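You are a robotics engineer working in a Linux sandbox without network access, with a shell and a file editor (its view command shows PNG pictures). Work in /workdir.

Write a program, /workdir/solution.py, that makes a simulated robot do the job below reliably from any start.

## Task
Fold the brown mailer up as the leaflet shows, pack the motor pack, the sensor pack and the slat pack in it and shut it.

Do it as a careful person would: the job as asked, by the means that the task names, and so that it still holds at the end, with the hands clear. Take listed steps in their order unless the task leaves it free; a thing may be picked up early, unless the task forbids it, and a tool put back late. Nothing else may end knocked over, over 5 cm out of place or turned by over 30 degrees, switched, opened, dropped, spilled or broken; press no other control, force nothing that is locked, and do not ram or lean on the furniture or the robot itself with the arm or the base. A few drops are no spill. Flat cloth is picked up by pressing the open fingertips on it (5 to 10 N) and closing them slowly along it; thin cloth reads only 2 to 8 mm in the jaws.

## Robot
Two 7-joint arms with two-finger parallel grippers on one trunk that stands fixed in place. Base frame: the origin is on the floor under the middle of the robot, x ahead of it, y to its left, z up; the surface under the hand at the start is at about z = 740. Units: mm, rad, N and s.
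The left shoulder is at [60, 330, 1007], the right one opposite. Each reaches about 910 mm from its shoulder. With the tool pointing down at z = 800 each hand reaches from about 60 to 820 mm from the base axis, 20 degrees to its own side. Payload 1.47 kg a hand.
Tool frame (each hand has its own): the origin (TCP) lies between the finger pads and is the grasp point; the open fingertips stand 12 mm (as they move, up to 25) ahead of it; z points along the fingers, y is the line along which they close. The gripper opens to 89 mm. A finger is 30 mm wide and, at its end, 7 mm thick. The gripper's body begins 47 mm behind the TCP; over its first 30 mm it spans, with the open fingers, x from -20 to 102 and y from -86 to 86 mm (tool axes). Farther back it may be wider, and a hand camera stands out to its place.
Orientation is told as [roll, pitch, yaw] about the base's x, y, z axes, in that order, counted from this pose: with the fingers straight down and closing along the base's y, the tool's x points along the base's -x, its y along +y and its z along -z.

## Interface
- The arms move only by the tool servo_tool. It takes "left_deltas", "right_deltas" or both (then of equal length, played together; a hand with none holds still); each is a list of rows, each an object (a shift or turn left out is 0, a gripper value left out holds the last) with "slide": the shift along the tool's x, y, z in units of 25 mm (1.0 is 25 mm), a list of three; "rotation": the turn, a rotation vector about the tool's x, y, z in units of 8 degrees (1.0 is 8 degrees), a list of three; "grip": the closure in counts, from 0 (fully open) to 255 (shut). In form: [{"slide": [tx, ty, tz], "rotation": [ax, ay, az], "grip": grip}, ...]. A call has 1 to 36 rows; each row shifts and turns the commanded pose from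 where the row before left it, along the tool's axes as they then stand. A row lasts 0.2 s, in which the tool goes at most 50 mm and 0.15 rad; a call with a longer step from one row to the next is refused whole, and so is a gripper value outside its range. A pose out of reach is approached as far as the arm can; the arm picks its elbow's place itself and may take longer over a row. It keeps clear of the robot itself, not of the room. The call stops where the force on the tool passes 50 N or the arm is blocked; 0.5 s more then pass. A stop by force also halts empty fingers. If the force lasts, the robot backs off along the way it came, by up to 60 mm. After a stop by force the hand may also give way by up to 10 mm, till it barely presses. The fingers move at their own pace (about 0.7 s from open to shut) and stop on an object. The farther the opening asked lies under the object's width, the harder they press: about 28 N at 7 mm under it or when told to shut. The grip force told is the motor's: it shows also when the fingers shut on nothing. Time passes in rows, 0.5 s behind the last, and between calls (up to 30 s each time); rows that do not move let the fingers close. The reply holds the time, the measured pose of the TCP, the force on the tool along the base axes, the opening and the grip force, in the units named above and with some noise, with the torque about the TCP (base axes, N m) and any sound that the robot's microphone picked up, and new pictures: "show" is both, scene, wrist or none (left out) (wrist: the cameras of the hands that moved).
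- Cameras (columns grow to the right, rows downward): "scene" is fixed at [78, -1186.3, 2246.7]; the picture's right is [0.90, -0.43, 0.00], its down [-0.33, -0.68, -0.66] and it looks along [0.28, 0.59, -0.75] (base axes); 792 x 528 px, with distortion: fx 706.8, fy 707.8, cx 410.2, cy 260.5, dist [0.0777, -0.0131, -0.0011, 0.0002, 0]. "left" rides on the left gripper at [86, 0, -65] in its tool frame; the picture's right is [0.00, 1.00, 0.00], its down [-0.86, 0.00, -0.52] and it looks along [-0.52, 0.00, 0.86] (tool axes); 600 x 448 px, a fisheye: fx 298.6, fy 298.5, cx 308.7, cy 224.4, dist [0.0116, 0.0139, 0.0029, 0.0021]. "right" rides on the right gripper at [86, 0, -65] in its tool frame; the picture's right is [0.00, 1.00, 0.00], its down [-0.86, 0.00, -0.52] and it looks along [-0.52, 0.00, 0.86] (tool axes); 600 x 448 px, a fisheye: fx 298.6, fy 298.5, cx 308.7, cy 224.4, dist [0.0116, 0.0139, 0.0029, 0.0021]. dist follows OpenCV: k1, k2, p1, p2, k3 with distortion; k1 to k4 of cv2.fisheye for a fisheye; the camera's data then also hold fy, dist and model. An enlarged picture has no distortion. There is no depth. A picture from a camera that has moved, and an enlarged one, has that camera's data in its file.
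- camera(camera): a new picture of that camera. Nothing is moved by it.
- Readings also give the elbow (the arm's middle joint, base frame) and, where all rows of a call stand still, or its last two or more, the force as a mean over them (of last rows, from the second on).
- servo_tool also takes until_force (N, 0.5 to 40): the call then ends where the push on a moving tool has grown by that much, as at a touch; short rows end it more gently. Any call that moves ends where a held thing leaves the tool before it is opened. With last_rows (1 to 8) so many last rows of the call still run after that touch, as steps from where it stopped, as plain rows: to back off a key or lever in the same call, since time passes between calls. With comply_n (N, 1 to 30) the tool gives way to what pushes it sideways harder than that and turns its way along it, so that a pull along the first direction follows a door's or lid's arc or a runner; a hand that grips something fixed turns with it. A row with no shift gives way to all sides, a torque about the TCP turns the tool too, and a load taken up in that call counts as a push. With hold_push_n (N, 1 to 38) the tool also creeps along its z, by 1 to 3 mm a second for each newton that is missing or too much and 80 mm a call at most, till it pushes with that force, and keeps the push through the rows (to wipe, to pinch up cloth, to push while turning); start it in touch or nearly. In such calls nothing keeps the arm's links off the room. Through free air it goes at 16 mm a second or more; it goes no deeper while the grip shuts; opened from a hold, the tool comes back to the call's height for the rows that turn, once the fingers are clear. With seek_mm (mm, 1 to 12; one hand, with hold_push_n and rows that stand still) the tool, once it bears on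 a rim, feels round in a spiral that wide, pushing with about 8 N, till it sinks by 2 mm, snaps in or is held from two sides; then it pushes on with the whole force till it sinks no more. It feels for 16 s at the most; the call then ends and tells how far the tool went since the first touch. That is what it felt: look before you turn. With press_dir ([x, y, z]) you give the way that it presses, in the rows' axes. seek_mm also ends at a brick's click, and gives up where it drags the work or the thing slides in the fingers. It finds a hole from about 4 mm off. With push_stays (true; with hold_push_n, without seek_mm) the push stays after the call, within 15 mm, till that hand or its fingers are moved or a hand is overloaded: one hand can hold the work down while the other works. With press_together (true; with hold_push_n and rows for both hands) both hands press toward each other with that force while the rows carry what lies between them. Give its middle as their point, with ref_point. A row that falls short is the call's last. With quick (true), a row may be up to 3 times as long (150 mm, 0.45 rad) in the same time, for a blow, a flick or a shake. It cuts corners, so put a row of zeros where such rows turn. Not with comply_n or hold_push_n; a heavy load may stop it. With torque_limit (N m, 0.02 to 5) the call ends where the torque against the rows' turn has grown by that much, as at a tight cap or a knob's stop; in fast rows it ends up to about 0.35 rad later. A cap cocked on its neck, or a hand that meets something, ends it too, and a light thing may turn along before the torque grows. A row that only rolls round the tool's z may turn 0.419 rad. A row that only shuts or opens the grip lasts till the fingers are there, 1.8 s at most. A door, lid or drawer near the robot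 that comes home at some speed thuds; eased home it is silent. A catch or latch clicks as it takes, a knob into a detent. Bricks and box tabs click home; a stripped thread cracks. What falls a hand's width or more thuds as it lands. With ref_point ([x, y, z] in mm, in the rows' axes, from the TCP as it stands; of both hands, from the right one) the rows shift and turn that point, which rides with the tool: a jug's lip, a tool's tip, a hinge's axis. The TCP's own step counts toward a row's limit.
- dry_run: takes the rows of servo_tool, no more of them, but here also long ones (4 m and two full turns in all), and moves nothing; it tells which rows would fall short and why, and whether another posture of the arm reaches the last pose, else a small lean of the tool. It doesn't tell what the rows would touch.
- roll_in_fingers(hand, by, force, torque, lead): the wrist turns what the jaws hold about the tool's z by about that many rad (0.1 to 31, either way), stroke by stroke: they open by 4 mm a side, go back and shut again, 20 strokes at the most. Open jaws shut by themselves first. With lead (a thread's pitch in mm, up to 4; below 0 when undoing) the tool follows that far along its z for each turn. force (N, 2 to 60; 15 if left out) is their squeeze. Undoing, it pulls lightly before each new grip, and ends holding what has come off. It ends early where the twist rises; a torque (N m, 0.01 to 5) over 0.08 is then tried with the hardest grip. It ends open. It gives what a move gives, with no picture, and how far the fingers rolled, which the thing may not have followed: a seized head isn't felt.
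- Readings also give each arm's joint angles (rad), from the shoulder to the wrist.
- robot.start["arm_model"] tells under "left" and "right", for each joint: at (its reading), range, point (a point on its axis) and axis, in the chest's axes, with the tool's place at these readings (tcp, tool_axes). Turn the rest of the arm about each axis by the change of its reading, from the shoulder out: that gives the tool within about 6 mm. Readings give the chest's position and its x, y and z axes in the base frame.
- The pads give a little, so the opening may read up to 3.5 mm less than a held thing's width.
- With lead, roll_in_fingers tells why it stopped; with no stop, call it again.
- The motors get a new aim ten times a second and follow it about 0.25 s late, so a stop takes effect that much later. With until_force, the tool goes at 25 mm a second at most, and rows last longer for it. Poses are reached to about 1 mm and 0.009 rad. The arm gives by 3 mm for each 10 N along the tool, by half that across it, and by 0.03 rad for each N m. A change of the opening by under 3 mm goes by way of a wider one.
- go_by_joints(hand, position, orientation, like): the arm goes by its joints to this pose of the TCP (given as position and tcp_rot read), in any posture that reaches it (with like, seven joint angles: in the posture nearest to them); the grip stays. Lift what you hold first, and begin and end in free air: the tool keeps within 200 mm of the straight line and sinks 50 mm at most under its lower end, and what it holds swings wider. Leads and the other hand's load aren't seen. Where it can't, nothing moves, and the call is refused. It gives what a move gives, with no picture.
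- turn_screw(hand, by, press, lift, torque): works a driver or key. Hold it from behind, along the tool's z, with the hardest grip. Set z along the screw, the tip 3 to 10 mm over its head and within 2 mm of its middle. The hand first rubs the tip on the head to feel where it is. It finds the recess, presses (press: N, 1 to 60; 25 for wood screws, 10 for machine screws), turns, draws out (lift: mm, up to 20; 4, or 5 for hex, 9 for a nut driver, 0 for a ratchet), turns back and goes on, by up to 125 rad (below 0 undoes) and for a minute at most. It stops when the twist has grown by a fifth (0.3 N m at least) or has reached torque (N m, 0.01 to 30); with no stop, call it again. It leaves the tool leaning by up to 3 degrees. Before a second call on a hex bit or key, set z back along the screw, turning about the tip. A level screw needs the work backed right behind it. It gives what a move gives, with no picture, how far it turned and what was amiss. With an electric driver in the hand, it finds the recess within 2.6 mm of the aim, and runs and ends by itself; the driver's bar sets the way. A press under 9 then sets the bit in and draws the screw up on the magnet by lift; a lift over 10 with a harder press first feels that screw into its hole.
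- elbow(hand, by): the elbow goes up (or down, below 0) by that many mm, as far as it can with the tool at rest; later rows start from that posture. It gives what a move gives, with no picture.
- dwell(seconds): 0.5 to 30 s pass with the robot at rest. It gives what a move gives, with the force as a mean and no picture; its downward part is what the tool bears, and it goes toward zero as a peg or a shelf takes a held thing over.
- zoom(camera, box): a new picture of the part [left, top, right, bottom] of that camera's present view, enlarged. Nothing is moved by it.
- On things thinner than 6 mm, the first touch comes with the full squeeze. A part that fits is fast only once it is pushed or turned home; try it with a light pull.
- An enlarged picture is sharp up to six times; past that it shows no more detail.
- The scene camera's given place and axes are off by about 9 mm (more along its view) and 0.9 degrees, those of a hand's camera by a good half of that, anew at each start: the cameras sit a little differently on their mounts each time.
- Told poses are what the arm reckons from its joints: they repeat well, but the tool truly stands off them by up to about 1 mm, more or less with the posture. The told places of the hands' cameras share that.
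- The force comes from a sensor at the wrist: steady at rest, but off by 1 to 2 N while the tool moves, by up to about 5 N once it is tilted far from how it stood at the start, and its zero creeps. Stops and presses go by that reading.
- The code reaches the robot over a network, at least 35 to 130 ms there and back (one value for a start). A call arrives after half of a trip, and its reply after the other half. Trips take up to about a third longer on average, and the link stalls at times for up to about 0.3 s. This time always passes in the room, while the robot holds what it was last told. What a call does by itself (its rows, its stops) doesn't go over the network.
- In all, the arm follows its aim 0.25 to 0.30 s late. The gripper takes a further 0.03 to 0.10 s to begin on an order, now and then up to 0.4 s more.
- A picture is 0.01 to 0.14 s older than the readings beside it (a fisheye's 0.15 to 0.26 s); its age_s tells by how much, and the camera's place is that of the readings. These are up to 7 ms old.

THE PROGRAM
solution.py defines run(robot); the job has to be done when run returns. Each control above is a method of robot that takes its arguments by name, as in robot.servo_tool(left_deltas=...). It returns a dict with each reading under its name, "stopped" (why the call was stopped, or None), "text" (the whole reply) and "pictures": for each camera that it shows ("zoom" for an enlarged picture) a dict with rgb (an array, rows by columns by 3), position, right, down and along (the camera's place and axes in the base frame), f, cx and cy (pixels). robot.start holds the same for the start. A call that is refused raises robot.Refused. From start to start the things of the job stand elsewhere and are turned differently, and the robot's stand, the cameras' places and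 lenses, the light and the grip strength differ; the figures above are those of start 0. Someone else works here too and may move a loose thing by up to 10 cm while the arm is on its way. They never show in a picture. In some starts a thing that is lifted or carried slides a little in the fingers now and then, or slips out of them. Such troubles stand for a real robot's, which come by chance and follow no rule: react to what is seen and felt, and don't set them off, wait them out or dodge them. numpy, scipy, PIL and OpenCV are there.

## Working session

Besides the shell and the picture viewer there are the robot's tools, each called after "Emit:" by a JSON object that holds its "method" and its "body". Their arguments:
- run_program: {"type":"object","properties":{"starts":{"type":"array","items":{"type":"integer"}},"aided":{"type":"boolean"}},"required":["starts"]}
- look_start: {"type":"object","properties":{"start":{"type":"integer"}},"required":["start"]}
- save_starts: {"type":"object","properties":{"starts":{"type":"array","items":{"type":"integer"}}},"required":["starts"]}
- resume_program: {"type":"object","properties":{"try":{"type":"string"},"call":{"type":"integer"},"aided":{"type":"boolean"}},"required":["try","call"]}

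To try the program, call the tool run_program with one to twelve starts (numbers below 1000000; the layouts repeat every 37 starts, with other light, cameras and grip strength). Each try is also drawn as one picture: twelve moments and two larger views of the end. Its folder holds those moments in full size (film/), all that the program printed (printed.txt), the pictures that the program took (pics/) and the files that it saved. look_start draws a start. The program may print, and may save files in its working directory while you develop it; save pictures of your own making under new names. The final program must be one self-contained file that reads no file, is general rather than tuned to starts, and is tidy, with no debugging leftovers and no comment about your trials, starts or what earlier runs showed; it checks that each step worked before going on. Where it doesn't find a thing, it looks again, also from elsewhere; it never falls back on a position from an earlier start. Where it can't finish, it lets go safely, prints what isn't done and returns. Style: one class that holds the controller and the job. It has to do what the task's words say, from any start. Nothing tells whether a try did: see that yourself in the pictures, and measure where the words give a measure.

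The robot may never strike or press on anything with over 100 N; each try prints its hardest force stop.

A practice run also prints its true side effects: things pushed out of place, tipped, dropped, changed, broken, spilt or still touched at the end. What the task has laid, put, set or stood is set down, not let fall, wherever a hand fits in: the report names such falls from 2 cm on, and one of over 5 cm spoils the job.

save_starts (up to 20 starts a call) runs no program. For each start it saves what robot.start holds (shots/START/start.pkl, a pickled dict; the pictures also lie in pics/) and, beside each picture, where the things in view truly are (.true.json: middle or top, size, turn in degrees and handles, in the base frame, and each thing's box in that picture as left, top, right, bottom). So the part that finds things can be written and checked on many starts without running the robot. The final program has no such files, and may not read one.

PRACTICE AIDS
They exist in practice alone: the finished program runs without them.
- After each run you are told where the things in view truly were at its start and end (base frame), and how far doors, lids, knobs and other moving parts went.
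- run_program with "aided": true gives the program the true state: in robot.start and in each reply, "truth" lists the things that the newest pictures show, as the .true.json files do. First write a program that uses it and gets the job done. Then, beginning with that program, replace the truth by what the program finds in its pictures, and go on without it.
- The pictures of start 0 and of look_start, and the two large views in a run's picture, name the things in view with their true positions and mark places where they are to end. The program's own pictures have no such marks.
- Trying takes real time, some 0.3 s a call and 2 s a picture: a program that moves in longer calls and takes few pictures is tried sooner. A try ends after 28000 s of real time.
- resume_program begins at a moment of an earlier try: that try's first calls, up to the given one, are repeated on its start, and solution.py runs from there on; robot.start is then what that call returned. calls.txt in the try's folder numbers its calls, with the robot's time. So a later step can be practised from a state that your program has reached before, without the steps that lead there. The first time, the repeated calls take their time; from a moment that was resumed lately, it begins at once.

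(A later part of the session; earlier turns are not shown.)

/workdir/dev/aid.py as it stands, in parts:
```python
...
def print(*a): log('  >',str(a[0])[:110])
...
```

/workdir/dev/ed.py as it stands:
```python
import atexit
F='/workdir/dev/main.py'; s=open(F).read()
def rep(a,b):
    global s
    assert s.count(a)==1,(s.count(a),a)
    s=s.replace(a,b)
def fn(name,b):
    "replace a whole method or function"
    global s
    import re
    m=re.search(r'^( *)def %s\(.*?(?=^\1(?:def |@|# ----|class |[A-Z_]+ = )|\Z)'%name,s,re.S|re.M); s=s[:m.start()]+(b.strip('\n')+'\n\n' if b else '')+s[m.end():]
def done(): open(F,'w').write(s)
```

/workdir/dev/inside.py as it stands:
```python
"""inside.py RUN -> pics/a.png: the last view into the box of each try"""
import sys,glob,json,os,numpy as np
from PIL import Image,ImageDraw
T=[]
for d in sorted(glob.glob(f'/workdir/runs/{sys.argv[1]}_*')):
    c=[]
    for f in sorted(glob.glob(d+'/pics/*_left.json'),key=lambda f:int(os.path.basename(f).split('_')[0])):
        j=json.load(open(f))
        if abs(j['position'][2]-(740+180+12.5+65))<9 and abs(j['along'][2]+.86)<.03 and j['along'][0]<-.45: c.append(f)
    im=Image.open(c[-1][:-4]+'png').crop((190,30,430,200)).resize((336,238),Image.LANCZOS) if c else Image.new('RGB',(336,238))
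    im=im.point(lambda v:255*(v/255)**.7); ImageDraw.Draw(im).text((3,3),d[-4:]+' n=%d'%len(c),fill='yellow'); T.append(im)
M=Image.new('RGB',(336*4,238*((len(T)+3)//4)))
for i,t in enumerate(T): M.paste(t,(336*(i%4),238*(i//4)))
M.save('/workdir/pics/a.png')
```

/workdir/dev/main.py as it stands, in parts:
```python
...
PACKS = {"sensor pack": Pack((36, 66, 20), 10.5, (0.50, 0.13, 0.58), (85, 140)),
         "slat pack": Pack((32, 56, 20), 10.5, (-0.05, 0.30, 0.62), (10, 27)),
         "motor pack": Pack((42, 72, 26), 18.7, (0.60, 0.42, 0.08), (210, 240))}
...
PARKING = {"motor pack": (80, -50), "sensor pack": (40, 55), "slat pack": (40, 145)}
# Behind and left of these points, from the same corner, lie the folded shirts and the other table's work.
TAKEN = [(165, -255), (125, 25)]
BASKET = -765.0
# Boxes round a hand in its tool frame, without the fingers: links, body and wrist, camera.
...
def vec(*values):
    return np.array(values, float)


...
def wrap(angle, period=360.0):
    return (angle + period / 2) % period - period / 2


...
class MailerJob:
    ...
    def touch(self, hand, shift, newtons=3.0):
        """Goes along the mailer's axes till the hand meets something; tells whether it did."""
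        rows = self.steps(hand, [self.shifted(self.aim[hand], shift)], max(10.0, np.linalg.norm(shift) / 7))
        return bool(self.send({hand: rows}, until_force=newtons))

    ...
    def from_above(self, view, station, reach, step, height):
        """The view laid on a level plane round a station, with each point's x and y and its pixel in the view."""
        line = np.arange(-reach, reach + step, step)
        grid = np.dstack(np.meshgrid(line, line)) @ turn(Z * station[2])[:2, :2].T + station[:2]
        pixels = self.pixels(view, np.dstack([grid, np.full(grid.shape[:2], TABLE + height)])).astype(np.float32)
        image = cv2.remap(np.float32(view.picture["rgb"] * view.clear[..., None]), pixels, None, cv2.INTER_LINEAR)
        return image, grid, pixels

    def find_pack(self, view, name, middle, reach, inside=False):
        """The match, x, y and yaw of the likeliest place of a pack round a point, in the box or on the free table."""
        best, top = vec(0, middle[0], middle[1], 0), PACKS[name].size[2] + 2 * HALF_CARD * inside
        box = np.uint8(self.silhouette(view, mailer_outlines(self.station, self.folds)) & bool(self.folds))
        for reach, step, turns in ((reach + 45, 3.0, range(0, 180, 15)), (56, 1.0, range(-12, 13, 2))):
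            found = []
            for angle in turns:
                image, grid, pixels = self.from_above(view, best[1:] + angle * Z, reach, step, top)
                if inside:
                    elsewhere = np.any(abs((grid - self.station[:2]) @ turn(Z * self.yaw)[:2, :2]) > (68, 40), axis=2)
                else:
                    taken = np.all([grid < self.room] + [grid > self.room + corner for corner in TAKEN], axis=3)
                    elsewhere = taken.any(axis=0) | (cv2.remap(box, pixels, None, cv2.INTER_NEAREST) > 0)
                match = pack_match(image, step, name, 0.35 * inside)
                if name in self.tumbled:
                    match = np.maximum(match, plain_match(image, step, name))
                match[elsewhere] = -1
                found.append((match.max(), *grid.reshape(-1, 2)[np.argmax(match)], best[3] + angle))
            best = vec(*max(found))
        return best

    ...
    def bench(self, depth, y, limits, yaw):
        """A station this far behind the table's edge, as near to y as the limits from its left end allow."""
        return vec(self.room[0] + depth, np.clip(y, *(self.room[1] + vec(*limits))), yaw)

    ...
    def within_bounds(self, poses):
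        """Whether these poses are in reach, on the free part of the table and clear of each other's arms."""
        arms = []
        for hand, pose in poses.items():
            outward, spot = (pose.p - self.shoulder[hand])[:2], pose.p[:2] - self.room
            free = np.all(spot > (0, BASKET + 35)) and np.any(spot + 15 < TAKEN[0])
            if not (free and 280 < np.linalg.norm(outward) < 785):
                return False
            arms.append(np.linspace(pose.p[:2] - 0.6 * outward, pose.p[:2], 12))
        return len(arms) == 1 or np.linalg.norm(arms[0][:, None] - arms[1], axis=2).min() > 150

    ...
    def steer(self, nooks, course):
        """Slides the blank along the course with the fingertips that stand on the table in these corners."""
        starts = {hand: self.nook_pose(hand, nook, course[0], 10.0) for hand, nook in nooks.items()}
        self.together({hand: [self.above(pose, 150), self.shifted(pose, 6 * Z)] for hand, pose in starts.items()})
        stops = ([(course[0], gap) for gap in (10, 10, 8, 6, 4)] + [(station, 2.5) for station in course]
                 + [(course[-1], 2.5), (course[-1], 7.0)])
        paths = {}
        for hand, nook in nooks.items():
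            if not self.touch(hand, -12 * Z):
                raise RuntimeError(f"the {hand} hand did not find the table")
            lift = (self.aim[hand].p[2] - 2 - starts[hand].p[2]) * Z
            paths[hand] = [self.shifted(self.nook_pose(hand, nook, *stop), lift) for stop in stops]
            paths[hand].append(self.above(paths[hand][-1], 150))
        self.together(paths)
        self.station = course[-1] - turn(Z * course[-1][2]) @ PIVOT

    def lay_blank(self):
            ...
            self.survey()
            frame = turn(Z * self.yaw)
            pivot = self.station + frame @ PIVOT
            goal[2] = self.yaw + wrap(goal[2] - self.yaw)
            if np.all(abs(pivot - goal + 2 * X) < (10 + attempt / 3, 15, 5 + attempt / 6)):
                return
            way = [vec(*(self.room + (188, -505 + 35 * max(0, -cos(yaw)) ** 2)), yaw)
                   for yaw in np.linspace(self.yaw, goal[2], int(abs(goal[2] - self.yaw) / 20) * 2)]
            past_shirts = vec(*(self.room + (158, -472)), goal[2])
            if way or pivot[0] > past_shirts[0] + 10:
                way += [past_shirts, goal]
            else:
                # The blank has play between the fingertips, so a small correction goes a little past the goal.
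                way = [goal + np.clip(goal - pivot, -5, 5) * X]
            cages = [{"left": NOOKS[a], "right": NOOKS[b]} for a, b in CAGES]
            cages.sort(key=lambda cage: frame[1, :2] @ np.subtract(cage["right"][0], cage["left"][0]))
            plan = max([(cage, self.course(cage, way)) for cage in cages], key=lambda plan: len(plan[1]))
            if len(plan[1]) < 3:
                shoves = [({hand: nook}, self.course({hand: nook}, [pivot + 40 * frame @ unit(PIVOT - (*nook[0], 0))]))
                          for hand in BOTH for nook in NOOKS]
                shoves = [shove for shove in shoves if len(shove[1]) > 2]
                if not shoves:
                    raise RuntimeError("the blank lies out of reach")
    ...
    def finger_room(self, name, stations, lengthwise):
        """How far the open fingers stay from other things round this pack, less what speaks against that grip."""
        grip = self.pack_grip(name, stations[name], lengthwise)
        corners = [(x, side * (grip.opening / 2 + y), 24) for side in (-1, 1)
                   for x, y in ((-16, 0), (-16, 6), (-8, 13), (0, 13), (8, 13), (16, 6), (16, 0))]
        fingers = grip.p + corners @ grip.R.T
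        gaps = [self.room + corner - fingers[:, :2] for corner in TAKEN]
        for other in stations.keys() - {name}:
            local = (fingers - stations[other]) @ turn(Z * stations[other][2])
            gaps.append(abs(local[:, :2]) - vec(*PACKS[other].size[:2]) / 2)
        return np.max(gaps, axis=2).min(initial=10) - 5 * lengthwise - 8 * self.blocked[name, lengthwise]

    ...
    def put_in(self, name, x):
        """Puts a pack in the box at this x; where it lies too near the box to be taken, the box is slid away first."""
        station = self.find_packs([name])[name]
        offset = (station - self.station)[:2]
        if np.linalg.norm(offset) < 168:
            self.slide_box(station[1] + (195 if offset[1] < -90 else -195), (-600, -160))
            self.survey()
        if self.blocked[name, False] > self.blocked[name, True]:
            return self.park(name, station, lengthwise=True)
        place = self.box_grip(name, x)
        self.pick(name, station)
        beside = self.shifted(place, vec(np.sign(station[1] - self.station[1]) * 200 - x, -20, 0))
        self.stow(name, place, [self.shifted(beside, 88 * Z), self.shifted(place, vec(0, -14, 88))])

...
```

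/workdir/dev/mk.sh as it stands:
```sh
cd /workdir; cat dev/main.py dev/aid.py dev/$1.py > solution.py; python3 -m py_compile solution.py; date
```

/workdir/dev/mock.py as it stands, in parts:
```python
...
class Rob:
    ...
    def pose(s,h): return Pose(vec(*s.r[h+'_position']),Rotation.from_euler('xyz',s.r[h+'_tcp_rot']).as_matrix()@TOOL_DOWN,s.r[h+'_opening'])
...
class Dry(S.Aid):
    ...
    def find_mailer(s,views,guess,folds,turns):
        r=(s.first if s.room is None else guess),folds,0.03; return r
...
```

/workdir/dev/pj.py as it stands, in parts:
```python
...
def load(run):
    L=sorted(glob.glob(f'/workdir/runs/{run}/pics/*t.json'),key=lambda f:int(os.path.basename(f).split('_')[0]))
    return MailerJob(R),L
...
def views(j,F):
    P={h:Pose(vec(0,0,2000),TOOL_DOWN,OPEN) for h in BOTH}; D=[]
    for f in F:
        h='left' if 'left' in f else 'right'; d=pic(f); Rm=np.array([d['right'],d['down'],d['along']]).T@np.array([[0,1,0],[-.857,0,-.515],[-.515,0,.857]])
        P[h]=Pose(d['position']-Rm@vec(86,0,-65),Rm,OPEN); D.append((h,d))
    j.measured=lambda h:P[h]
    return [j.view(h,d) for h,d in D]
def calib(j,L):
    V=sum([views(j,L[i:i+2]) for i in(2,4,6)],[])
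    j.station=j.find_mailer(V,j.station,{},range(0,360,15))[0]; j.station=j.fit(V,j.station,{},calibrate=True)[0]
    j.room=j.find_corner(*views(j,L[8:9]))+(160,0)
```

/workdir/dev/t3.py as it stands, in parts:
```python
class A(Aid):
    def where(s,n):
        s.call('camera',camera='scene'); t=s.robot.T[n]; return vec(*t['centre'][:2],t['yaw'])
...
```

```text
truly, parts that move: brown mailer left lid wing turns from 90 (shut) to 0 (open) degrees: 0 at the start, 0 to 161.8 on the way, 94.9 at the end; brown mailer left back ear turns from 90 (shut) to 0 (open) degrees: 0 at the start, -8.8 to 158.9 on the way, 89.5 at the end; brown mailer lid turns from 90 (shut) to 0 (open) degrees: -0 at the start, -3.1 to 91.3 on the way, 91.3 at the end; brown mailer back wall turns from 90 (shut) to 0 (open) degrees: -0 at the start, -0 to 140.4 on the way, 91.3 at the end; brown mailer tuck flap turns from 90 (shut) to 0 (open) degrees: -0 at the start, -0 to 100.9 on the way, 88.2 at the end; brown mailer left outer wall turns from 90 (shut) to 0 (open) degrees: -0 at the start, -0.1 to 90.4 on the way, 89.5 at the end; brown mailer left wall top turns from 90 (shut) to 0 (open) degrees: 0 at the start, -0.2 to 99.2 on the way, 90.6 at the end; brown mailer right lid wing turns from 90 (shut) to 0 (open) degrees: 0 at the start, 0 to 161.4 on the way, 94.9 at the end
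Drawing back: the jaws did not close on the slat pack.
The mailer is folded, packed and shut.

start 2064: the program ran to its end; ended at 1002 s after 447 calls; force stops 0; side effects: none; picture: runs/077_start2064/film.png
truly, at the start (base frame, mm): brown mailer middle [508.0, -91.0, 741.0], turned -120.0 degrees; motor pack middle [450.0, 154.0, 753.0], turned 146.0 degrees; brown mailer inside top [511.0, -93.0, 743.0], turned -120.0 degrees; sensor pack middle [421.0, 275.0, 750.0], turned -6.0 degrees; slat pack middle [399.0, 54.0, 750.0], turned 72.0 degrees; folded pink t-shirt middle [650.0, 247.0, 771.0], turned -89.0 degrees; folded pink t-shirt middle [658.0, 252.0, 750.0], turned -91.0 degrees; brown mailer right outer wall middle [449.0, -194.0, 741.0], turned to -0.0 degrees (shut 90.0, open 0.0); brown mailer right front ear middle [382.0, -144.0, 741.0], turned to -0.0 degrees (shut 90.0, open 0.0); brown mailer right wall top middle [432.0, -223.0, 741.0], turned to 0.0 degrees (shut 90.0, open 0.0); brown mailer left front ear middle [489.0, 45.0, 741.0], turned to -0.0 degrees (shut 90.0, open 0.0); brown mailer front wall middle [435.0, -49.0, 741.0], turned to 0.0 degrees (shut 90.0, open 0.0); brown mailer right inner wall middle [416.0, -252.0, 741.0], turned to 0.0 degrees (shut 90.0, open 0.0); brown mailer right back ear middle [526.0, -226.0, 741.0], turned to 0.0 degrees (shut 90.0, open 0.0); brown mailer left inner wall middle [600.0, 71.0, 741.0], turned to 0.0 degrees (shut 90.0, open 0.0); brown mailer back wall middle [581.0, -132.0, 741.0], turned to -0.0 degrees (shut 90.0, open 0.0)
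truly, at the end (base frame, mm): brown mailer lid middle [446.0, 37.0, 800.0], turned to 91.3 degrees (shut 90.0, open 0.0); brown mailer back wall middle [393.0, 34.0, 772.0], turned to 91.3 degrees (shut 90.0, open 0.0); brown mailer right wall top middle [441.0, 122.0, 802.0], turned to 91.8 degrees (shut 90.0, open 0.0); brown mailer left wall top middle [451.0, -48.0, 802.0], turned to 91.1 degrees (shut 90.0, open 0.0); brown mailer right lid wing middle [440.0, 112.0, 778.0], turned to 94.0 degrees (shut 90.0, open 0.0); brown mailer right inner wall middle [441.0, 118.0, 772.0], turned to 87.6 degrees (shut 90.0, open 0.0); brown mailer left inner wall middle [451.0, -44.0, 772.0], turned to 88.2 degrees (shut 90.0, open 0.0); brown mailer right outer wall middle [440.0, 125.0, 772.0], turned to 89.5 degrees (shut 90.0, open 0.0); brown mailer left outer wall middle [452.0, -51.0, 772.0], turned to 89.5 degrees (shut 90.0, open 0.0); brown mailer tuck flap middle [497.0, 40.0, 771.0], turned to 88.2 degrees (shut 90.0, open 0.0); brown mailer right front ear middle [474.0, 124.0, 773.0], turned to 89.4 degrees (shut 90.0, open 0.0); brown mailer left front ear middle [484.0, -46.0, 773.0], turned to 89.4 degrees (shut 90.0, open 0.0); brown mailer front wall middle [503.0, 40.0, 772.0], turned to 84.3 degrees (shut 90.0, open 0.0); folded pink t-shirt middle [650.0, 247.0, 771.0], turned -89.0 degrees; folded pink t-shirt middle [658.0, 252.0, 750.0], turned -91.0 degrees; motor clamp middle [500.0, 555.0, 758.0], turned -90.0 degrees
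truly, parts that move: brown mailer right outer wall turns from 90 (shut) to 0 (open) degrees: -0 at the start, -0 to 90.4 on the way, 89.5 at the end; brown mailer right front ear turns from 90 (shut) to 0 (open) degrees: -0 at the start, -4 to 158.8 on the way, 89.4 at the end; brown mailer right wall top turns from 90 (shut) to 0 (open) degrees: 0 at the start, 0 to 99 on the way, 91.8 at the end; brown mailer left front ear turns from 90 (shut) to 0 (open) degrees: -0 at the start, -4 to 158.5 on the way, 89.4 at the end; brown mailer front wall turns from 90 (shut) to 0 (open) degrees: 0 at the start, 0 to 136.4 on the way, 84.3 at the end; brown mailer right inner wall turns from 90 (shut) to 0 (open) degrees: 0 at the start, 0 to 104.3 on the way, 87.6 at the end; brown mailer right back ear turns from 90 (shut) to 0 (open) degrees: 0 at the start, -1.2 to 150.1 on the way, 89.5 at the end; brown mailer left inner wall turns from 90 (shut) to 0 (open) degrees: 0 at the start, 0 to 108.7 on the way, 88.2 at the end
Drawing back: the jaws did not close on the sensor pack.
The mailer is folded, packed and shut.
```

```bash
cd /workdir; ls runs/077_start2056/pics/*.png | tail -30 | xargs -n1 basename | tr '\n' ' '; cat dev/pj.py; cat mont.py
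```

```text
695_left.png 699_left.png 704_left.png 705_right.png 708_left.png 712_left.png 715_left.png 720_left.png 724_left.png 728_left.png 732_left.png 733_right.png 736_left.png 740_left.png 743_left.png 749_left.png 753_left.png 757_left.png 761_left.png 762_right.png 765_left.png 769_left.png 772_left.png 777_left.png 781_left.png 785_left.png 789_left.png 792_left.png 795_left.png 798_left.png """views of a tidy run rebuilt from its pics: j,L=load(run); V=views(j,[indices])"""
import glob,json,os,pickle,sys,numpy as np
from PIL import Image
sys.path.insert(0,'/workdir/dev')
from main import *
np.set_printoptions(precision=1,suppress=True,linewidth=200)
class R: start=pickle.load(open('/workdir/shots/0/start.pkl','rb'))
def load(run):
    L=sorted(glob.glob(f'/workdir/runs/{run}/pics/*t.json'),key=lambda f:int(os.path.basename(f).split('_')[0]))
    return MailerJob(R),L
def pic(f):
    d=json.load(open(f)); d={k:np.array(v) if isinstance(v,list) else v for k,v in d.items()}; d['rgb']=np.array(Image.open(f[:-4]+'png').convert('RGB')); d.setdefault('f',d.get('fx')); return d
def views(j,F):
    P={h:Pose(vec(0,0,2000),TOOL_DOWN,OPEN) for h in BOTH}; D=[]
    for f in F:
        h='left' if 'left' in f else 'right'; d=pic(f); Rm=np.array([d['right'],d['down'],d['along']]).T@np.array([[0,1,0],[-.857,0,-.515],[-.515,0,.857]])
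        P[h]=Pose(d['position']-Rm@vec(86,0,-65),Rm,OPEN); D.append((h,d))
    j.measured=lambda h:P[h]
    return [j.view(h,d) for h,d in D]
def calib(j,L):
    V=sum([views(j,L[i:i+2]) for i in(2,4,6)],[])
    j.station=j.find_mailer(V,j.station,{},range(0,360,15))[0]; j.station=j.fit(V,j.station,{},calibrate=True)[0]
    j.room=j.find_corner(*views(j,L[8:9]))+(160,0)
import sys
from PIL import Image, ImageDraw
def mont(files,out,cols=3,w=660):
    ims=[Image.open(f).convert('RGB') for f in files]
    ims=[i.resize((w,int(i.height*w/i.width)),Image.LANCZOS) for i in ims]
    h=max(i.height for i in ims)
    W=Image.new('RGB',(w*min(cols,len(ims)),h*((len(ims)+cols-1)//cols)))
    for k,i in enumerate(ims):
        ImageDraw.Draw(i).text((4,4),files[k].split('/')[-1],fill=(255,255,0))
        W.paste(i,(w*(k%cols),h*(k//cols)))
    W.save(out)
if __name__=='__main__':
    mont(sys.argv[4:],sys.argv[1],int(sys.argv[2]),int(sys.argv[3]))
```

```bash
cd /workdir && ls runs/077_start2056/pics/*.png | xargs -n1 basename | awk -F_ '$1>255 && $1<345' | tr '\n' ' '
```

```text
267_left.png 284_left.png 290_left.png 299_left.png 302_left.png 303_right.png 306_left.png 310_left.png 313_left.png 320_left.png 321_right.png 324_left.png 329_left.png 332_left.png 336_left.png 340_left.png 344_left.png 
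```

```bash
cd /workdir && python3 mont.py pics/a.png 3 520 runs/077_start2056/pics/{310,313,329,332,336,344}_left.png
```

```text
(no output)
```

View /workdir/pics/a.png

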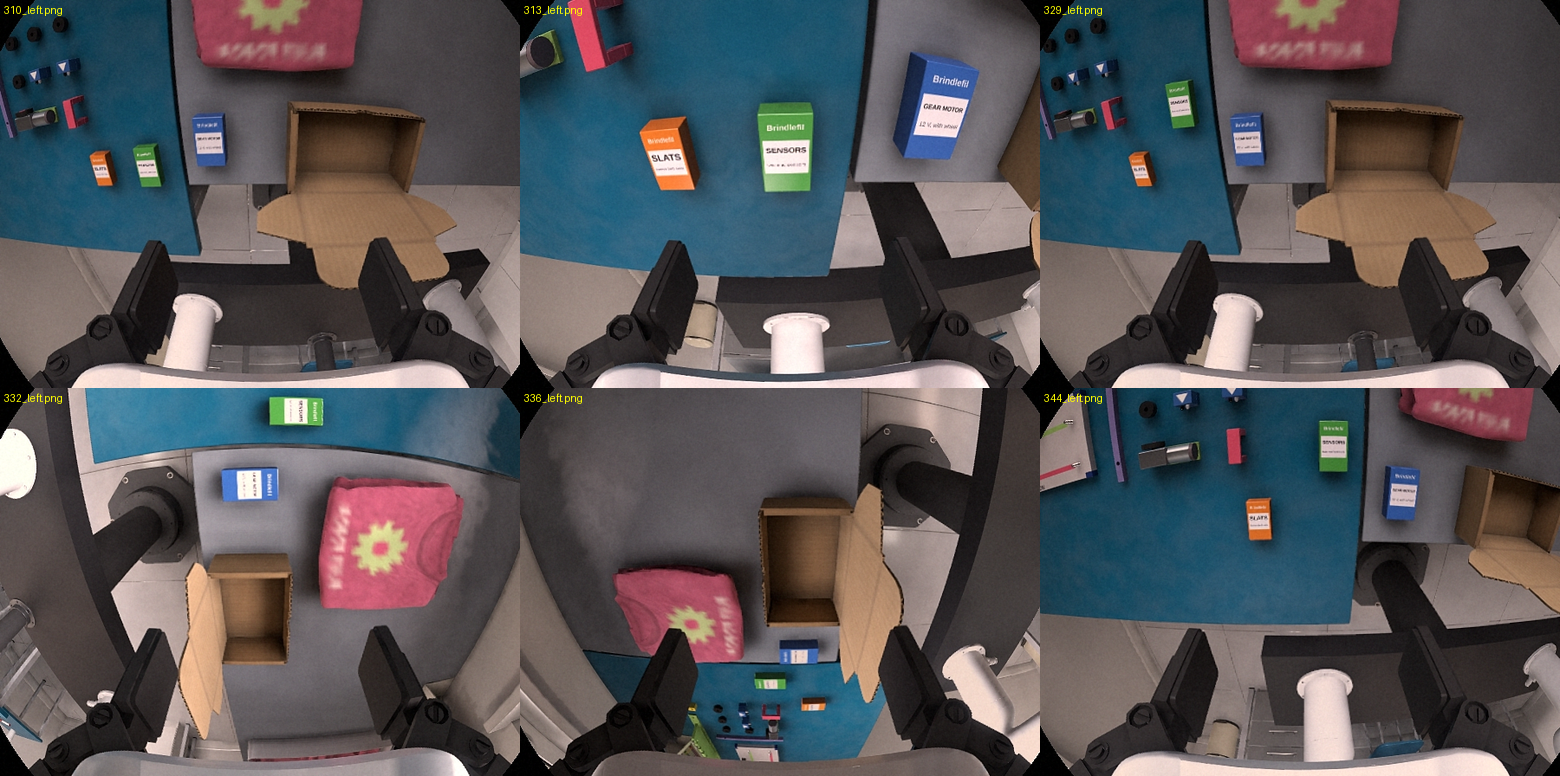

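```bash
cd /workdir && cat > dev/lay.py <<'E'
from pj import *
rows=[]
for run in sys.argv[1:]:
    j,L=load(run); calib(j,L); print(run,j.room,j.station); ims=[]
    n=[int(os.path.basename(f).split('_')[0]) for f in L]
    for i in range(9,len(L)-1):
        if 'left' in L[i] and 'right' in L[i+1] and n[i+1]==n[i]+1 and len(ims)<5:
            V=views(j,L[i:i+2]); st,_,m=j.find_mailer(V,j.station,{},range(0,360,15)); j.station=st; print(n[i],st,round(m,2))
            im=np.maximum(*[j.from_above(v,vec(*(j.room+(220,-400)),0),390,2,3)[0]*w for v,w in zip(V,(1,.6))])
            im=np.uint8(im.transpose(1,0,2)[::-1,::-1][40:]).copy(); cv2.putText(im,str(n[i]),(2,14),0,.5,(255,255,0),1); ims.append(im)
    rows.append(np.hstack(ims[:4]))
cv2.imwrite('/workdir/pics/a.png',np.vstack(rows)[...,::-1])
E
cd dev && python3 lay.py 077_start2051 077_start2053
```

```text
077_start2051 [356. 192.] [ 605.  -276.4  290.9]
94 [ 605.  -276.2  290.9] 0.02
104 [ 605.1 -276.3  290.9] 0.02
117 [ 467.2 -205.7  250. ] 0.03
126 [ 438.8 -205.3  259.2] 0.02
144 [ 438.7 -204.7  259.2] 0.22
077_start2053 [412. 240.] [ 628.8 -250.2  249.4]
92 [ 531.3 -153.   251. ] 0.03
102 [ 495.6 -160.3  263.4] 0.03
120 [ 497.  -158.6  263.1] 0.23
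134 [ 498.4 -160.1  442.7] 0.38
151 [ 506.8 -160.6  440. ] 0.41
```

View /workdir/pics/a.png

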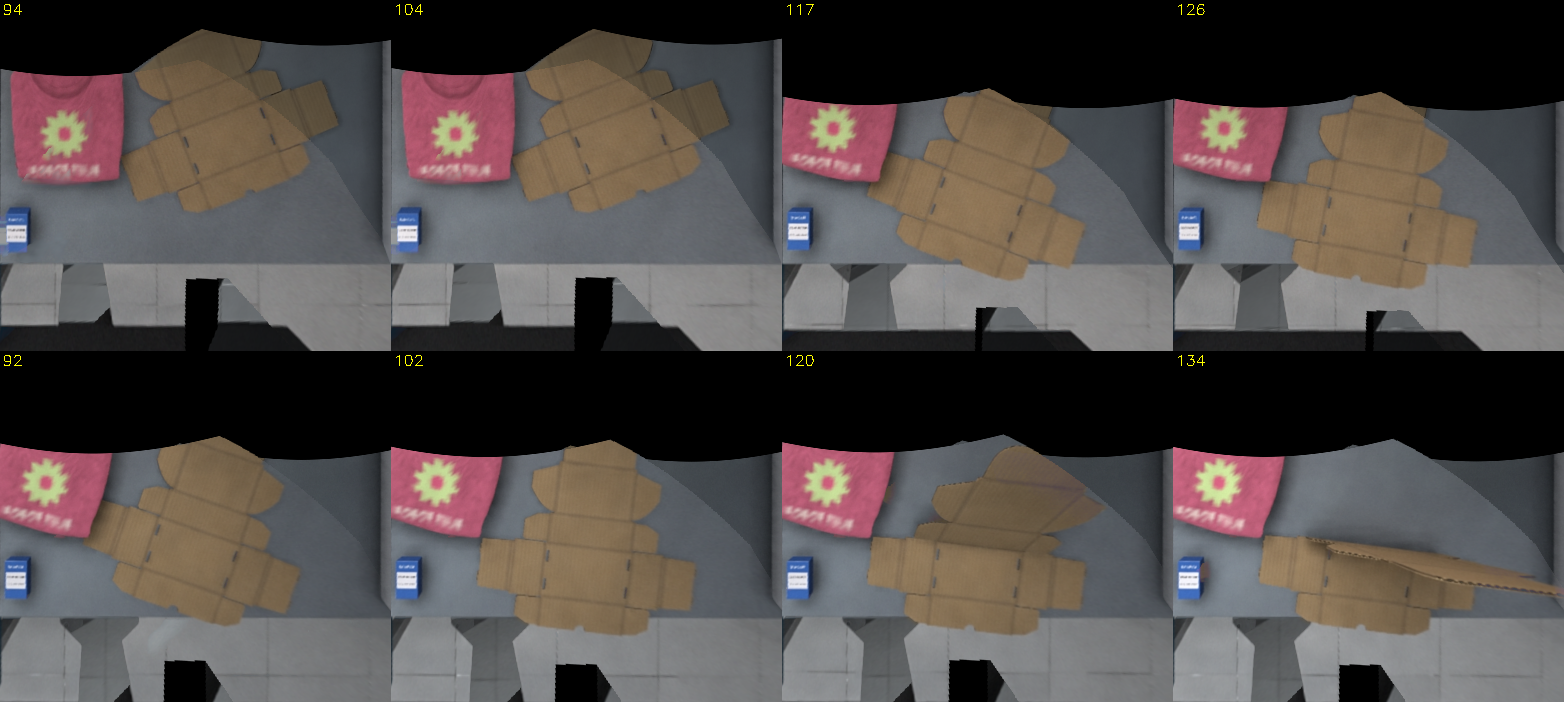

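```bash
cd /workdir/dev && python3 - <<'E'
from ed import *
rep('''# Behind and left of these points, from the same corner, lie the folded shirts and the other table's work.
TAKEN = [(165, -255), (125, 25)]
''','''# Where the folded shirts and the other table's work lie: opposite corners of each, from the same table corner.
TAKEN = [((165, -255), (430, -15)), ((110, 145), (600, 600))]
''')
rep('''    def find_pack(self, view, name''','''    def clearance(self, points):
        """How far these points are from the things that are not part of the job; below zero among them."""
        spots = points[..., :2] - self.room
        return np.min([np.maximum(low - spots, spots - high).max(axis=-1) for low, high in TAKEN], axis=0)

    def find_pack(self, view, name''')
rep('''                    taken = np.all([grid < self.room] + [grid > self.room + corner for corner in TAKEN], axis=3)
                    elsewhere = taken.any(axis=0) | (cv2.remap(box, pixels, None, cv2.INTER_NEAREST) > 0)
''','''                    hidden = cv2.remap(box, pixels, None, cv2.INTER_NEAREST) > 0
                    elsewhere = hidden | np.all(grid < self.room, axis=2) | (self.clearance(grid) < -15)
''')
rep('''np.any(spot + 15 < TAKEN[0])''','''self.clearance(pose.p) > 15''')
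rep('''        gaps = [self.room + corner - fingers[:, :2] for corner in TAKEN]
''','''        gaps = [self.clearance(fingers)]
''')
rep('''            gaps.append(abs(local[:, :2]) - vec(*PACKS[other].size[:2]) / 2)
        return np.max(gaps, axis=2).min(initial=10) - 5''','''            gaps.append(np.max(abs(local[:, :2]) - vec(*PACKS[other].size[:2]) / 2, axis=1))
        return np.min(gaps, initial=10) - 5''')
rep('''        if self.blocked[name, False] > self.blocked[name, True]:
''','''        if self.finger_room(name, {name: station}, True) > self.finger_room(name, {name: station}, False):
''')
rep("self.touch(hand, -12 * Z)","self.touch(hand, -17 * Z)")
rep('''            past_shirts = vec(*(self.room + (158, -472)), goal[2])
            if way or pivot[0] > past_shirts[0] + 10:
                way += [past_shirts, goal]
            else:
                # The blank has play between the fingertips, so a small correction goes a little past the goal.
                way = [goal + np.clip(goal - pivot, -5, 5) * X]
''','''            # The blank has play between the fingertips, so they go a little farther than it is to go.
            if way or pivot[0] > goal[0] + 18:
                way += [self.bench(119, goal[1], (-520, -480), goal[2]), goal]
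            else:
                way = [goal + np.clip(goal - pivot, -5, 5) * X]
''')
done()
E
cat > fp.py <<'E'
from pj import *
import main
for run in sys.argv[1:]:
    j,L=load(run); calib(j,L); done=set(); real=j.clearance
    def only_new(p):
        s=p[...,:2]-j.room; old=np.all(s>(165,-255),-1)|np.all(s>(125,25),-1)
        keep=old&~((np.linalg.norm(s-(138,48),axis=-1)<55)&('2056' in run))
        return np.where(keep,real(p),-99)
    j.clearance=only_new
    for f in L[9:]:
        if 'left' not in f: continue
        d=json.load(open(f)); Rm=np.array([d['right'],d['down'],d['along']]).T@np.array([[0,1,0],[-.857,0,-.515],[-.515,0,.857]]); p=d['position']-Rm@vec(86,0,-65)
        k=tuple(np.round((p[:2]-j.room)/30))
        if abs(p[2]-1030)>8 or k in done: continue
        done.add(k); v,=views(j,[f]); out=[]
        for tum in (set(),set(PACKS)):
            j.tumbled=tum
            for n in PACKS:
                r=j.find_pack(v,n,j.room+(100,-150),400); out.append('%.3f'%r[0]+('@%d,%d'%tuple(r[1:3]-j.room) if r[0]>.03 else ''))
        print(run[-4:],os.path.basename(f)[:3],(p[:2]-j.room).round(),*out,flush=True)
E
for s in 2056 2035 2048 2051 2063 2059; do timeout 500 python3 fp.py 077_start$s > /tmp/fp_$s.txt 2>&1 & done; wait; cat /tmp/fp_*.txt | cut -c1-170 | head -40
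```

```text
2035 026 [ 112. -130.] 0.002 -0.000 0.001 0.002 0.007 0.026
2048 026 [ 110. -130.] 0.001 -0.000 0.001 0.001 0.001 0.022
2051 027 [ 110. -129.] 0.000 -0.000 0.001 0.000 0.000 0.031@216,159
2056 026 [ 110. -130.] 0.001 -0.000 0.001 0.005 0.000 0.034@212,159
2056 332 [101. -81.] 0.002 0.005 0.003 0.002 0.006 0.003
2056 336 [ 101. -330.] 0.002 0.001 0.006 0.009 0.005 0.006
2056 340 [ 145. -323.] 0.009 -0.000 0.004 0.009 0.001 0.004
2056 344 [59. 80.] 0.001 -0.000 0.001 0.009 0.002 0.014
2059 026 [ 110. -130.] 0.001 -0.000 0.001 0.001 0.000 0.028
2063 026 [ 111. -129.] -0.000 -0.000 0.001 0.000 0.000 0.029
```

```bash
cd /workdir/dev && sed -i 's/(self.clearance(grid) < -15)/(self.clearance(grid) < -10)/' main.py && cat > mv.py <<'E'
from pj import *
run=sys.argv[1]; j,L=load(run); calib(j,L); last={}; out=[]
for f in L[9:]:
    if 'left' not in f: continue
    d=json.load(open(f)); Rm=np.array([d['right'],d['down'],d['along']]).T@np.array([[0,1,0],[-.857,0,-.515],[-.515,0,.857]]); p=d['position']-Rm@vec(86,0,-65)
    far=abs(p[2]-1030)<8; near=abs(np.degrees(np.arccos(-Rm[2,2].clip(-1,1)))-11)<3 and p[2]<940
    if not(far or near) or int(os.path.basename(f).split('_')[0])>480: continue
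    v,=views(j,[f])
    for n in PACKS if far else [min(last,key=lambda n:np.linalg.norm(last[n][0][:2]-p[:2]))]:
        r=j.find_pack(v,n,*((j.room+(100,-50),300) if far else (last[n][0],130)))
        if r[0]<.07: continue
        if n in last:
            e=r[1:]-last[n][0]; s=np.hypot(*e[:2])
            if 12<s<125 and np.linalg.norm(r[1:3]-j.room-PARKING[n])>12: out.append('%s#%s %s>%s %d,%d=%d turn %d'%(n[:4],os.path.basename(f)[:3],last[n][1],'far' if far else 'near',*e[:2],s,wrap(e[2],180)))
        last[n]=r[1:],'far' if far else 'near'
print(run[-4:],' | '.join(out),'::',open(f'/workdir/runs/{run}/printed.txt').read().count('slipped'))
E
nproc; ls -d ../runs/075_* ../runs/077_* | xargs -n1 basename | OMP_NUM_THREADS=1 timeout 570 xargs -P 8 -n1 python3 mv.py 2>&1 | sort | cut -c1-200
```

```text
2
1000  :: 2
1001  :: 0
1002  :: 0
1003  :: 0
1004  :: 0
1005  :: 0
1006  :: 0
1007  :: 0
1008 sens#042 near>far -12,18=22 turn 23 | slat#055 near>far -26,-90=93 turn 2 :: 1
1009 slat#039 near>far -23,-60=64 turn 0 :: 0
1010  :: 0
1011  :: 0
2035  :: 0
2048  :: 0
2050 slat#040 near>far -27,-46=54 turn -2 :: 0
2051 moto#074 near>far -29,-81=86 turn 0 :: 0
2053  :: 0
2054  :: 0
2056 sens#329 near>far 97,-9=97 turn 0 :: 0
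2057 moto#074 near>far 0,-92=92 turn 3 :: 0
2059 sens#058 near>far -7,90=90 turn 0 :: 1
2062  :: 0
2063 slat#039 near>far -32,-57=65 turn 2 :: 0
2064 sens#315 near>far -87,52=101 turn 0 :: 0
```

```bash
cd /workdir && sh dev/mk.sh t1 && cd dev && rm -f /tmp/m_*.txt; for a in 0,-100,605,-276,-69 50,-50,630,-251,-110 0,100,608,-97,76 100,0,592,-246,-61 0,0,486,-220,-120 0,-100,577,-309,-150 50,-50,639,-279,126 0,-100,467,-206,-110; do timeout 570 python3 mock.py $a > /tmp/m_$a.txt 2>&1 & done; wait; cat /tmp/m_*.txt | cut -c1-110 | grep . | grep -v "crease_lid\|tuck_in\|press_lid\|push_ears" | head -40
```

```text
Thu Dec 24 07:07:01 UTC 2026
0,-100,467,-206,-110 861 s 395 calls
0,-100,577,-309,-150 878 s 401 calls
   steer right basket 8.1 
   steer left shirt 5.9 
0,-100,605,-276,-69 865 s 395 calls
0,0,486,-220,-120 863 s 395 calls
0,100,608,-97,76 887 s 403 calls
   raise_side_wall right basket 3.2 
100,0,592,-246,-61 860 s 395 calls
   steer left shirt 8.5 
50,-50,630,-251,-110 860 s 395 calls
50,-50,639,-279,126 886 s 403 calls
   steer right basket 1.2 
   steer left shirt 5.1 
```

```bash
cd /workdir && cp dev/main.py solution.py && cp dev/main.py dev/main_v10.py && python3 -m py_compile solution.py && awk 'length>120' solution.py | wc -l; python3 dev/inside.py 077 >/dev/null 2>&1
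```

```text
0
```

Emit:
{"method": "run_program", "body": {"starts": [2056,2051,2053,2065,2067,2068,2069,2071,2084,2089,2095,2107]}}

```text
start 2056: the program ran to its end; ended at 966 s after 430 calls; force stops 0; side effects: none; picture: runs/078_start2056/film.png
truly, at the start (base frame, mm): brown mailer middle [594.0, -233.0, 741.0], turned -39.0 degrees; motor pack middle [477.0, 23.0, 753.0], turned -107.0 degrees; brown mailer inside top [597.0, -230.0, 743.0], turned -39.0 degrees; sensor pack middle [508.0, 103.0, 750.0], turned -90.0 degrees; slat pack middle [429.0, 164.0, 750.0], turned 177.0 degrees; folded pink t-shirt middle [700.0, 147.0, 771.0], turned -89.0 degrees; folded pink t-shirt middle [708.0, 152.0, 750.0], turned -91.0 degrees; brown mailer left front ear middle [457.0, -231.0, 741.0], turned to -0.0 degrees (shut 90.0, open 0.0); brown mailer left outer wall middle [501.0, -159.0, 741.0], turned to -0.0 degrees (shut 90.0, open 0.0); brown mailer left wall top middle [475.0, -138.0, 741.0], turned to 0.0 degrees (shut 90.0, open 0.0); brown mailer front wall middle [542.0, -299.0, 741.0], turned to 0.0 degrees (shut 90.0, open 0.0); brown mailer left inner wall middle [449.0, -117.0, 741.0], turned to 0.0 degrees (shut 90.0, open 0.0); brown mailer left back ear middle [561.0, -101.0, 741.0], turned to 0.0 degrees (shut 90.0, open 0.0); brown mailer back wall middle [647.0, -167.0, 741.0], turned to -0.0 degrees (shut 90.0, open 0.0); brown mailer right front ear middle [627.0, -366.0, 741.0], turned to -0.0 degrees (shut 90.0, open 0.0); brown mailer left lid wing middle [621.0, -40.0, 741.0], turned to 0.0 degrees (shut 90.0, open 0.0)
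truly, at the end (base frame, mm): brown mailer middle [502.0, 38.0, 741.0], turned 89.0 degrees; brown mailer lid middle [501.0, 38.0, 800.0], turned to 91.3 degrees (shut 90.0, open 0.0); brown mailer back wall middle [448.0, 39.0, 772.0], turned to 91.3 degrees (shut 90.0, open 0.0); brown mailer left wall top middle [500.0, -47.0, 803.0], turned to 88.7 degrees (shut 90.0, open 0.0); brown mailer right wall top middle [503.0, 123.0, 802.0], turned to 91.7 degrees (shut 90.0, open 0.0); brown mailer right lid wing middle [502.0, 113.0, 778.0], turned to 93.9 degrees (shut 90.0, open 0.0); brown mailer left inner wall middle [500.0, -43.0, 773.0], turned to 90.7 degrees (shut 90.0, open 0.0); brown mailer right inner wall middle [503.0, 119.0, 772.0], turned to 87.6 degrees (shut 90.0, open 0.0); brown mailer left outer wall middle [500.0, -51.0, 772.0], turned to 89.5 degrees (shut 90.0, open 0.0); brown mailer right outer wall middle [503.0, 127.0, 772.0], turned to 89.5 degrees (shut 90.0, open 0.0); brown mailer tuck flap middle [553.0, 37.0, 771.0], turned to 88.3 degrees (shut 90.0, open 0.0); brown mailer front wall middle [557.0, 37.0, 772.0], turned to 87.3 degrees (shut 90.0, open 0.0); folded pink t-shirt middle [700.0, 147.0, 771.0], turned -89.0 degrees; motor clamp middle [550.0, 455.0, 758.0], turned -90.0 degrees; folded pink t-shirt middle [708.0, 152.0, 750.0], turned -91.0 degrees; end sensor middle [620.0, 456.0, 754.0], turned -90.0 degrees
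truly, parts that move: brown mailer left front ear turns from 90 (shut) to 0 (open) degrees: -0 at the start, -5.3 to 158 on the way, 89.5 at the end; brown mailer left outer wall turns from 90 (shut) to 0 (open) degrees: -0 at the start, -0.1 to 90.4 on the way, 89.5 at the end; brown mailer left wall top turns from 90 (shut) to 0 (open) degrees: 0 at the start, 0 to 99.6 on the way, 88.7 at the end; brown mailer front wall turns from 90 (shut) to 0 (open) degrees: 0 at the start, 0 to 137.3 on the way, 87.3 at the end; brown mailer left inner wall turns from 90 (shut) to 0 (open) degrees: 0 at the start, -0.4 to 108.4 on the way, 90.7 at the end; brown mailer left back ear turns from 90 (shut) to 0 (open) degrees: 0 at the start, -6.8 to 156.7 on the way, 89.5 at the end; brown mailer back wall turns from 90 (shut) to 0 (open) degrees: -0 at the start, -0 to 139.4 on the way, 91.3 at the end; brown mailer right front ear turns from 90 (shut) to 0 (open) degrees: -0 at the start, -5.3 to 159 on the way, 89.5 at the end
Drawing back: the jaws did not close on the slat pack.
The mailer is folded, packed and shut.

start 2051: the program ran to its end; ended at 951 s after 428 calls; force stops 0; side effects: none; picture: runs/078_start2051/film.png
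truly, at the start (base frame, mm): brown mailer middle [605.0, -276.0, 741.0], turned -69.0 degrees; motor pack middle [443.0, 75.0, 753.0], turned 161.0 degrees; brown mailer inside top [609.0, -275.0, 743.0], turned -69.0 degrees; sensor pack middle [423.0, -122.0, 750.0], turned 170.0 degrees; slat pack middle [402.0, 177.0, 750.0], turned 75.0 degrees; folded pink t-shirt middle [650.0, 47.0, 771.0], turned -89.0 degrees; brown mailer left inner wall middle [538.0, -102.0, 741.0], turned to 0.0 degrees (shut 90.0, open 0.0); folded pink t-shirt middle [658.0, 52.0, 750.0], turned -91.0 degrees; brown mailer left wall top middle [550.0, -133.0, 741.0], turned to 0.0 degrees (shut 90.0, open 0.0); brown mailer left outer wall middle [563.0, -165.0, 741.0], turned to -0.0 degrees (shut 90.0, open 0.0); brown mailer left front ear middle [489.0, -205.0, 741.0], turned to -0.0 degrees (shut 90.0, open 0.0); brown mailer front wall middle [527.0, -306.0, 741.0], turned to 0.0 degrees (shut 90.0, open 0.0); brown mailer left back ear middle [644.0, -145.0, 741.0], turned to 0.0 degrees (shut 90.0, open 0.0); motor clamp middle [500.0, 355.0, 758.0], turned -90.0 degrees; end sensor middle [570.0, 356.0, 754.0], turned -90.0 degrees; brown mailer right front ear middle [567.0, -407.0, 741.0], turned to -0.0 degrees (shut 90.0, open 0.0)
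truly, at the end (base frame, mm): brown mailer middle [452.0, -54.0, 741.0], turned 90.0 degrees; brown mailer lid middle [452.0, -54.0, 800.0], turned to 91.3 degrees (shut 90.0, open 0.0); brown mailer back wall middle [398.0, -54.0, 772.0], turned to 91.3 degrees (shut 90.0, open 0.0); brown mailer right wall top middle [451.0, 31.0, 802.0], turned to 91.9 degrees (shut 90.0, open 0.0); brown mailer left wall top middle [452.0, -139.0, 802.0], turned to 90.8 degrees (shut 90.0, open 0.0); brown mailer right lid wing middle [451.0, 22.0, 778.0], turned to 94.2 degrees (shut 90.0, open 0.0); brown mailer left lid wing middle [451.0, -129.0, 778.0], turned to 94.3 degrees (shut 90.0, open 0.0); brown mailer right inner wall middle [451.0, 28.0, 772.0], turned to 87.4 degrees (shut 90.0, open 0.0); brown mailer left inner wall middle [452.0, -135.0, 772.0], turned to 88.6 degrees (shut 90.0, open 0.0); brown mailer right outer wall middle [451.0, 35.0, 772.0], turned to 89.6 degrees (shut 90.0, open 0.0); brown mailer left outer wall middle [452.0, -142.0, 772.0], turned to 89.5 degrees (shut 90.0, open 0.0); brown mailer tuck flap middle [503.0, -53.0, 771.0], turned to 88.3 degrees (shut 90.0, open 0.0); brown mailer front wall middle [507.0, -53.0, 772.0], turned to 87.8 degrees (shut 90.0, open 0.0); folded pink t-shirt middle [652.0, 67.0, 771.0], turned -99.0 degrees; motor clamp middle [500.0, 355.0, 758.0], turned -90.0 degrees; end sensor middle [570.0, 356.0, 754.0], turned -90.0 degrees
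truly, parts that move: brown mailer left inner wall turns from 90 (shut) to 0 (open) degrees: 0 at the start, 0 to 109.2 on the way, 88.6 at the end; brown mailer left wall top turns from 90 (shut) to 0 (open) degrees: 0 at the start, -0.1 to 99.5 on the way, 90.8 at the end; brown mailer left outer wall turns from 90 (shut) to 0 (open) degrees: -0 at the start, -0.1 to 90.4 on the way, 89.5 at the end; brown mailer left front ear turns from 90 (shut) to 0 (open) degrees: -0 at the start, -3.7 to 157.2 on the way, 89.5 at the end; brown mailer front wall turns from 90 (shut) to 0 (open) degrees: 0 at the start, 0 to 136.4 on the way, 87.8 at the end; brown mailer left back ear turns from 90 (shut) to 0 (open) degrees: 0 at the start, -6.8 to 158.1 on the way, 89.5 at the end; brown mailer right front ear turns from 90 (shut) to 0 (open) degrees: -0 at the start, -3.7 to 159.9 on the way, 89.5 at the end; brown mailer right outer wall turns from 90 (shut) to 0 (open) degrees: -0 at the start, -0 to 90.4 on the way, 89.6 at the end
The mailer is folded, packed and shut.

start 2053: the program ran to its end; ended at 972 s after 433 calls; force stops 0; side effects: none; picture: runs/078_start2053/film.png
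truly, at the start (base frame, mm): brown mailer middle [630.0, -251.0, 741.0], turned -110.0 degrees; motor pack middle [487.0, -51.0, 753.0], turned 102.0 degrees; brown mailer inside top [633.0, -253.0, 743.0], turned -110.0 degrees; sensor pack middle [499.0, 224.0, 750.0], turned 31.0 degrees; slat pack middle [476.0, 96.0, 750.0], turned -24.0 degrees; folded pink t-shirt middle [700.0, 97.0, 771.0], turned -89.0 degrees; folded pink t-shirt middle [708.0, 102.0, 750.0], turned -91.0 degrees; brown mailer left front ear middle [590.0, -121.0, 741.0], turned to -0.0 degrees (shut 90.0, open 0.0); brown mailer front wall middle [551.0, -222.0, 741.0], turned to 0.0 degrees (shut 90.0, open 0.0); brown mailer right front ear middle [514.0, -324.0, 741.0], turned to -0.0 degrees (shut 90.0, open 0.0); motor clamp middle [550.0, 405.0, 758.0], turned -90.0 degrees; brown mailer left inner wall middle [694.0, -77.0, 741.0], turned to 0.0 degrees (shut 90.0, open 0.0); brown mailer left wall top middle [683.0, -108.0, 741.0], turned to 0.0 degrees (shut 90.0, open 0.0); brown mailer right outer wall middle [588.0, -363.0, 741.0], turned to -0.0 degrees (shut 90.0, open 0.0); end sensor middle [620.0, 406.0, 754.0], turned -90.0 degrees; brown mailer left outer wall middle [671.0, -140.0, 741.0], turned to -0.0 degrees (shut 90.0, open 0.0)
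truly, at the end (base frame, mm): brown mailer lid middle [505.0, -3.0, 800.0], turned to 91.3 degrees (shut 90.0, open 0.0); brown mailer back wall middle [452.0, -3.0, 772.0], turned to 91.3 degrees (shut 90.0, open 0.0); brown mailer right wall top middle [507.0, 82.0, 803.0], turned to 88.9 degrees (shut 90.0, open 0.0); brown mailer left wall top middle [504.0, -89.0, 803.0], turned to 88.5 degrees (shut 90.0, open 0.0); brown mailer right lid wing middle [506.0, 72.0, 778.0], turned to 95.0 degrees (shut 90.0, open 0.0); brown mailer left lid wing middle [504.0, -78.0, 778.0], turned to 95.1 degrees (shut 90.0, open 0.0); brown mailer right inner wall middle [507.0, 78.0, 773.0], turned to 90.4 degrees (shut 90.0, open 0.0); brown mailer left inner wall middle [504.0, -85.0, 773.0], turned to 90.8 degrees (shut 90.0, open 0.0); brown mailer right outer wall middle [507.0, 85.0, 772.0], turned to 89.5 degrees (shut 90.0, open 0.0); brown mailer left outer wall middle [504.0, -92.0, 772.0], turned to 89.5 degrees (shut 90.0, open 0.0); brown mailer tuck flap middle [557.0, -4.0, 771.0], turned to 88.3 degrees (shut 90.0, open 0.0); brown mailer front wall middle [561.0, -4.0, 772.0], turned to 87.3 degrees (shut 90.0, open 0.0); motor clamp middle [550.0, 405.0, 758.0], turned -90.0 degrees; folded pink t-shirt middle [700.0, 97.0, 771.0], turned -89.0 degrees; end sensor middle [620.0, 406.0, 754.0], turned -90.0 degrees; folded pink t-shirt middle [708.0, 102.0, 750.0], turned -91.0 degrees
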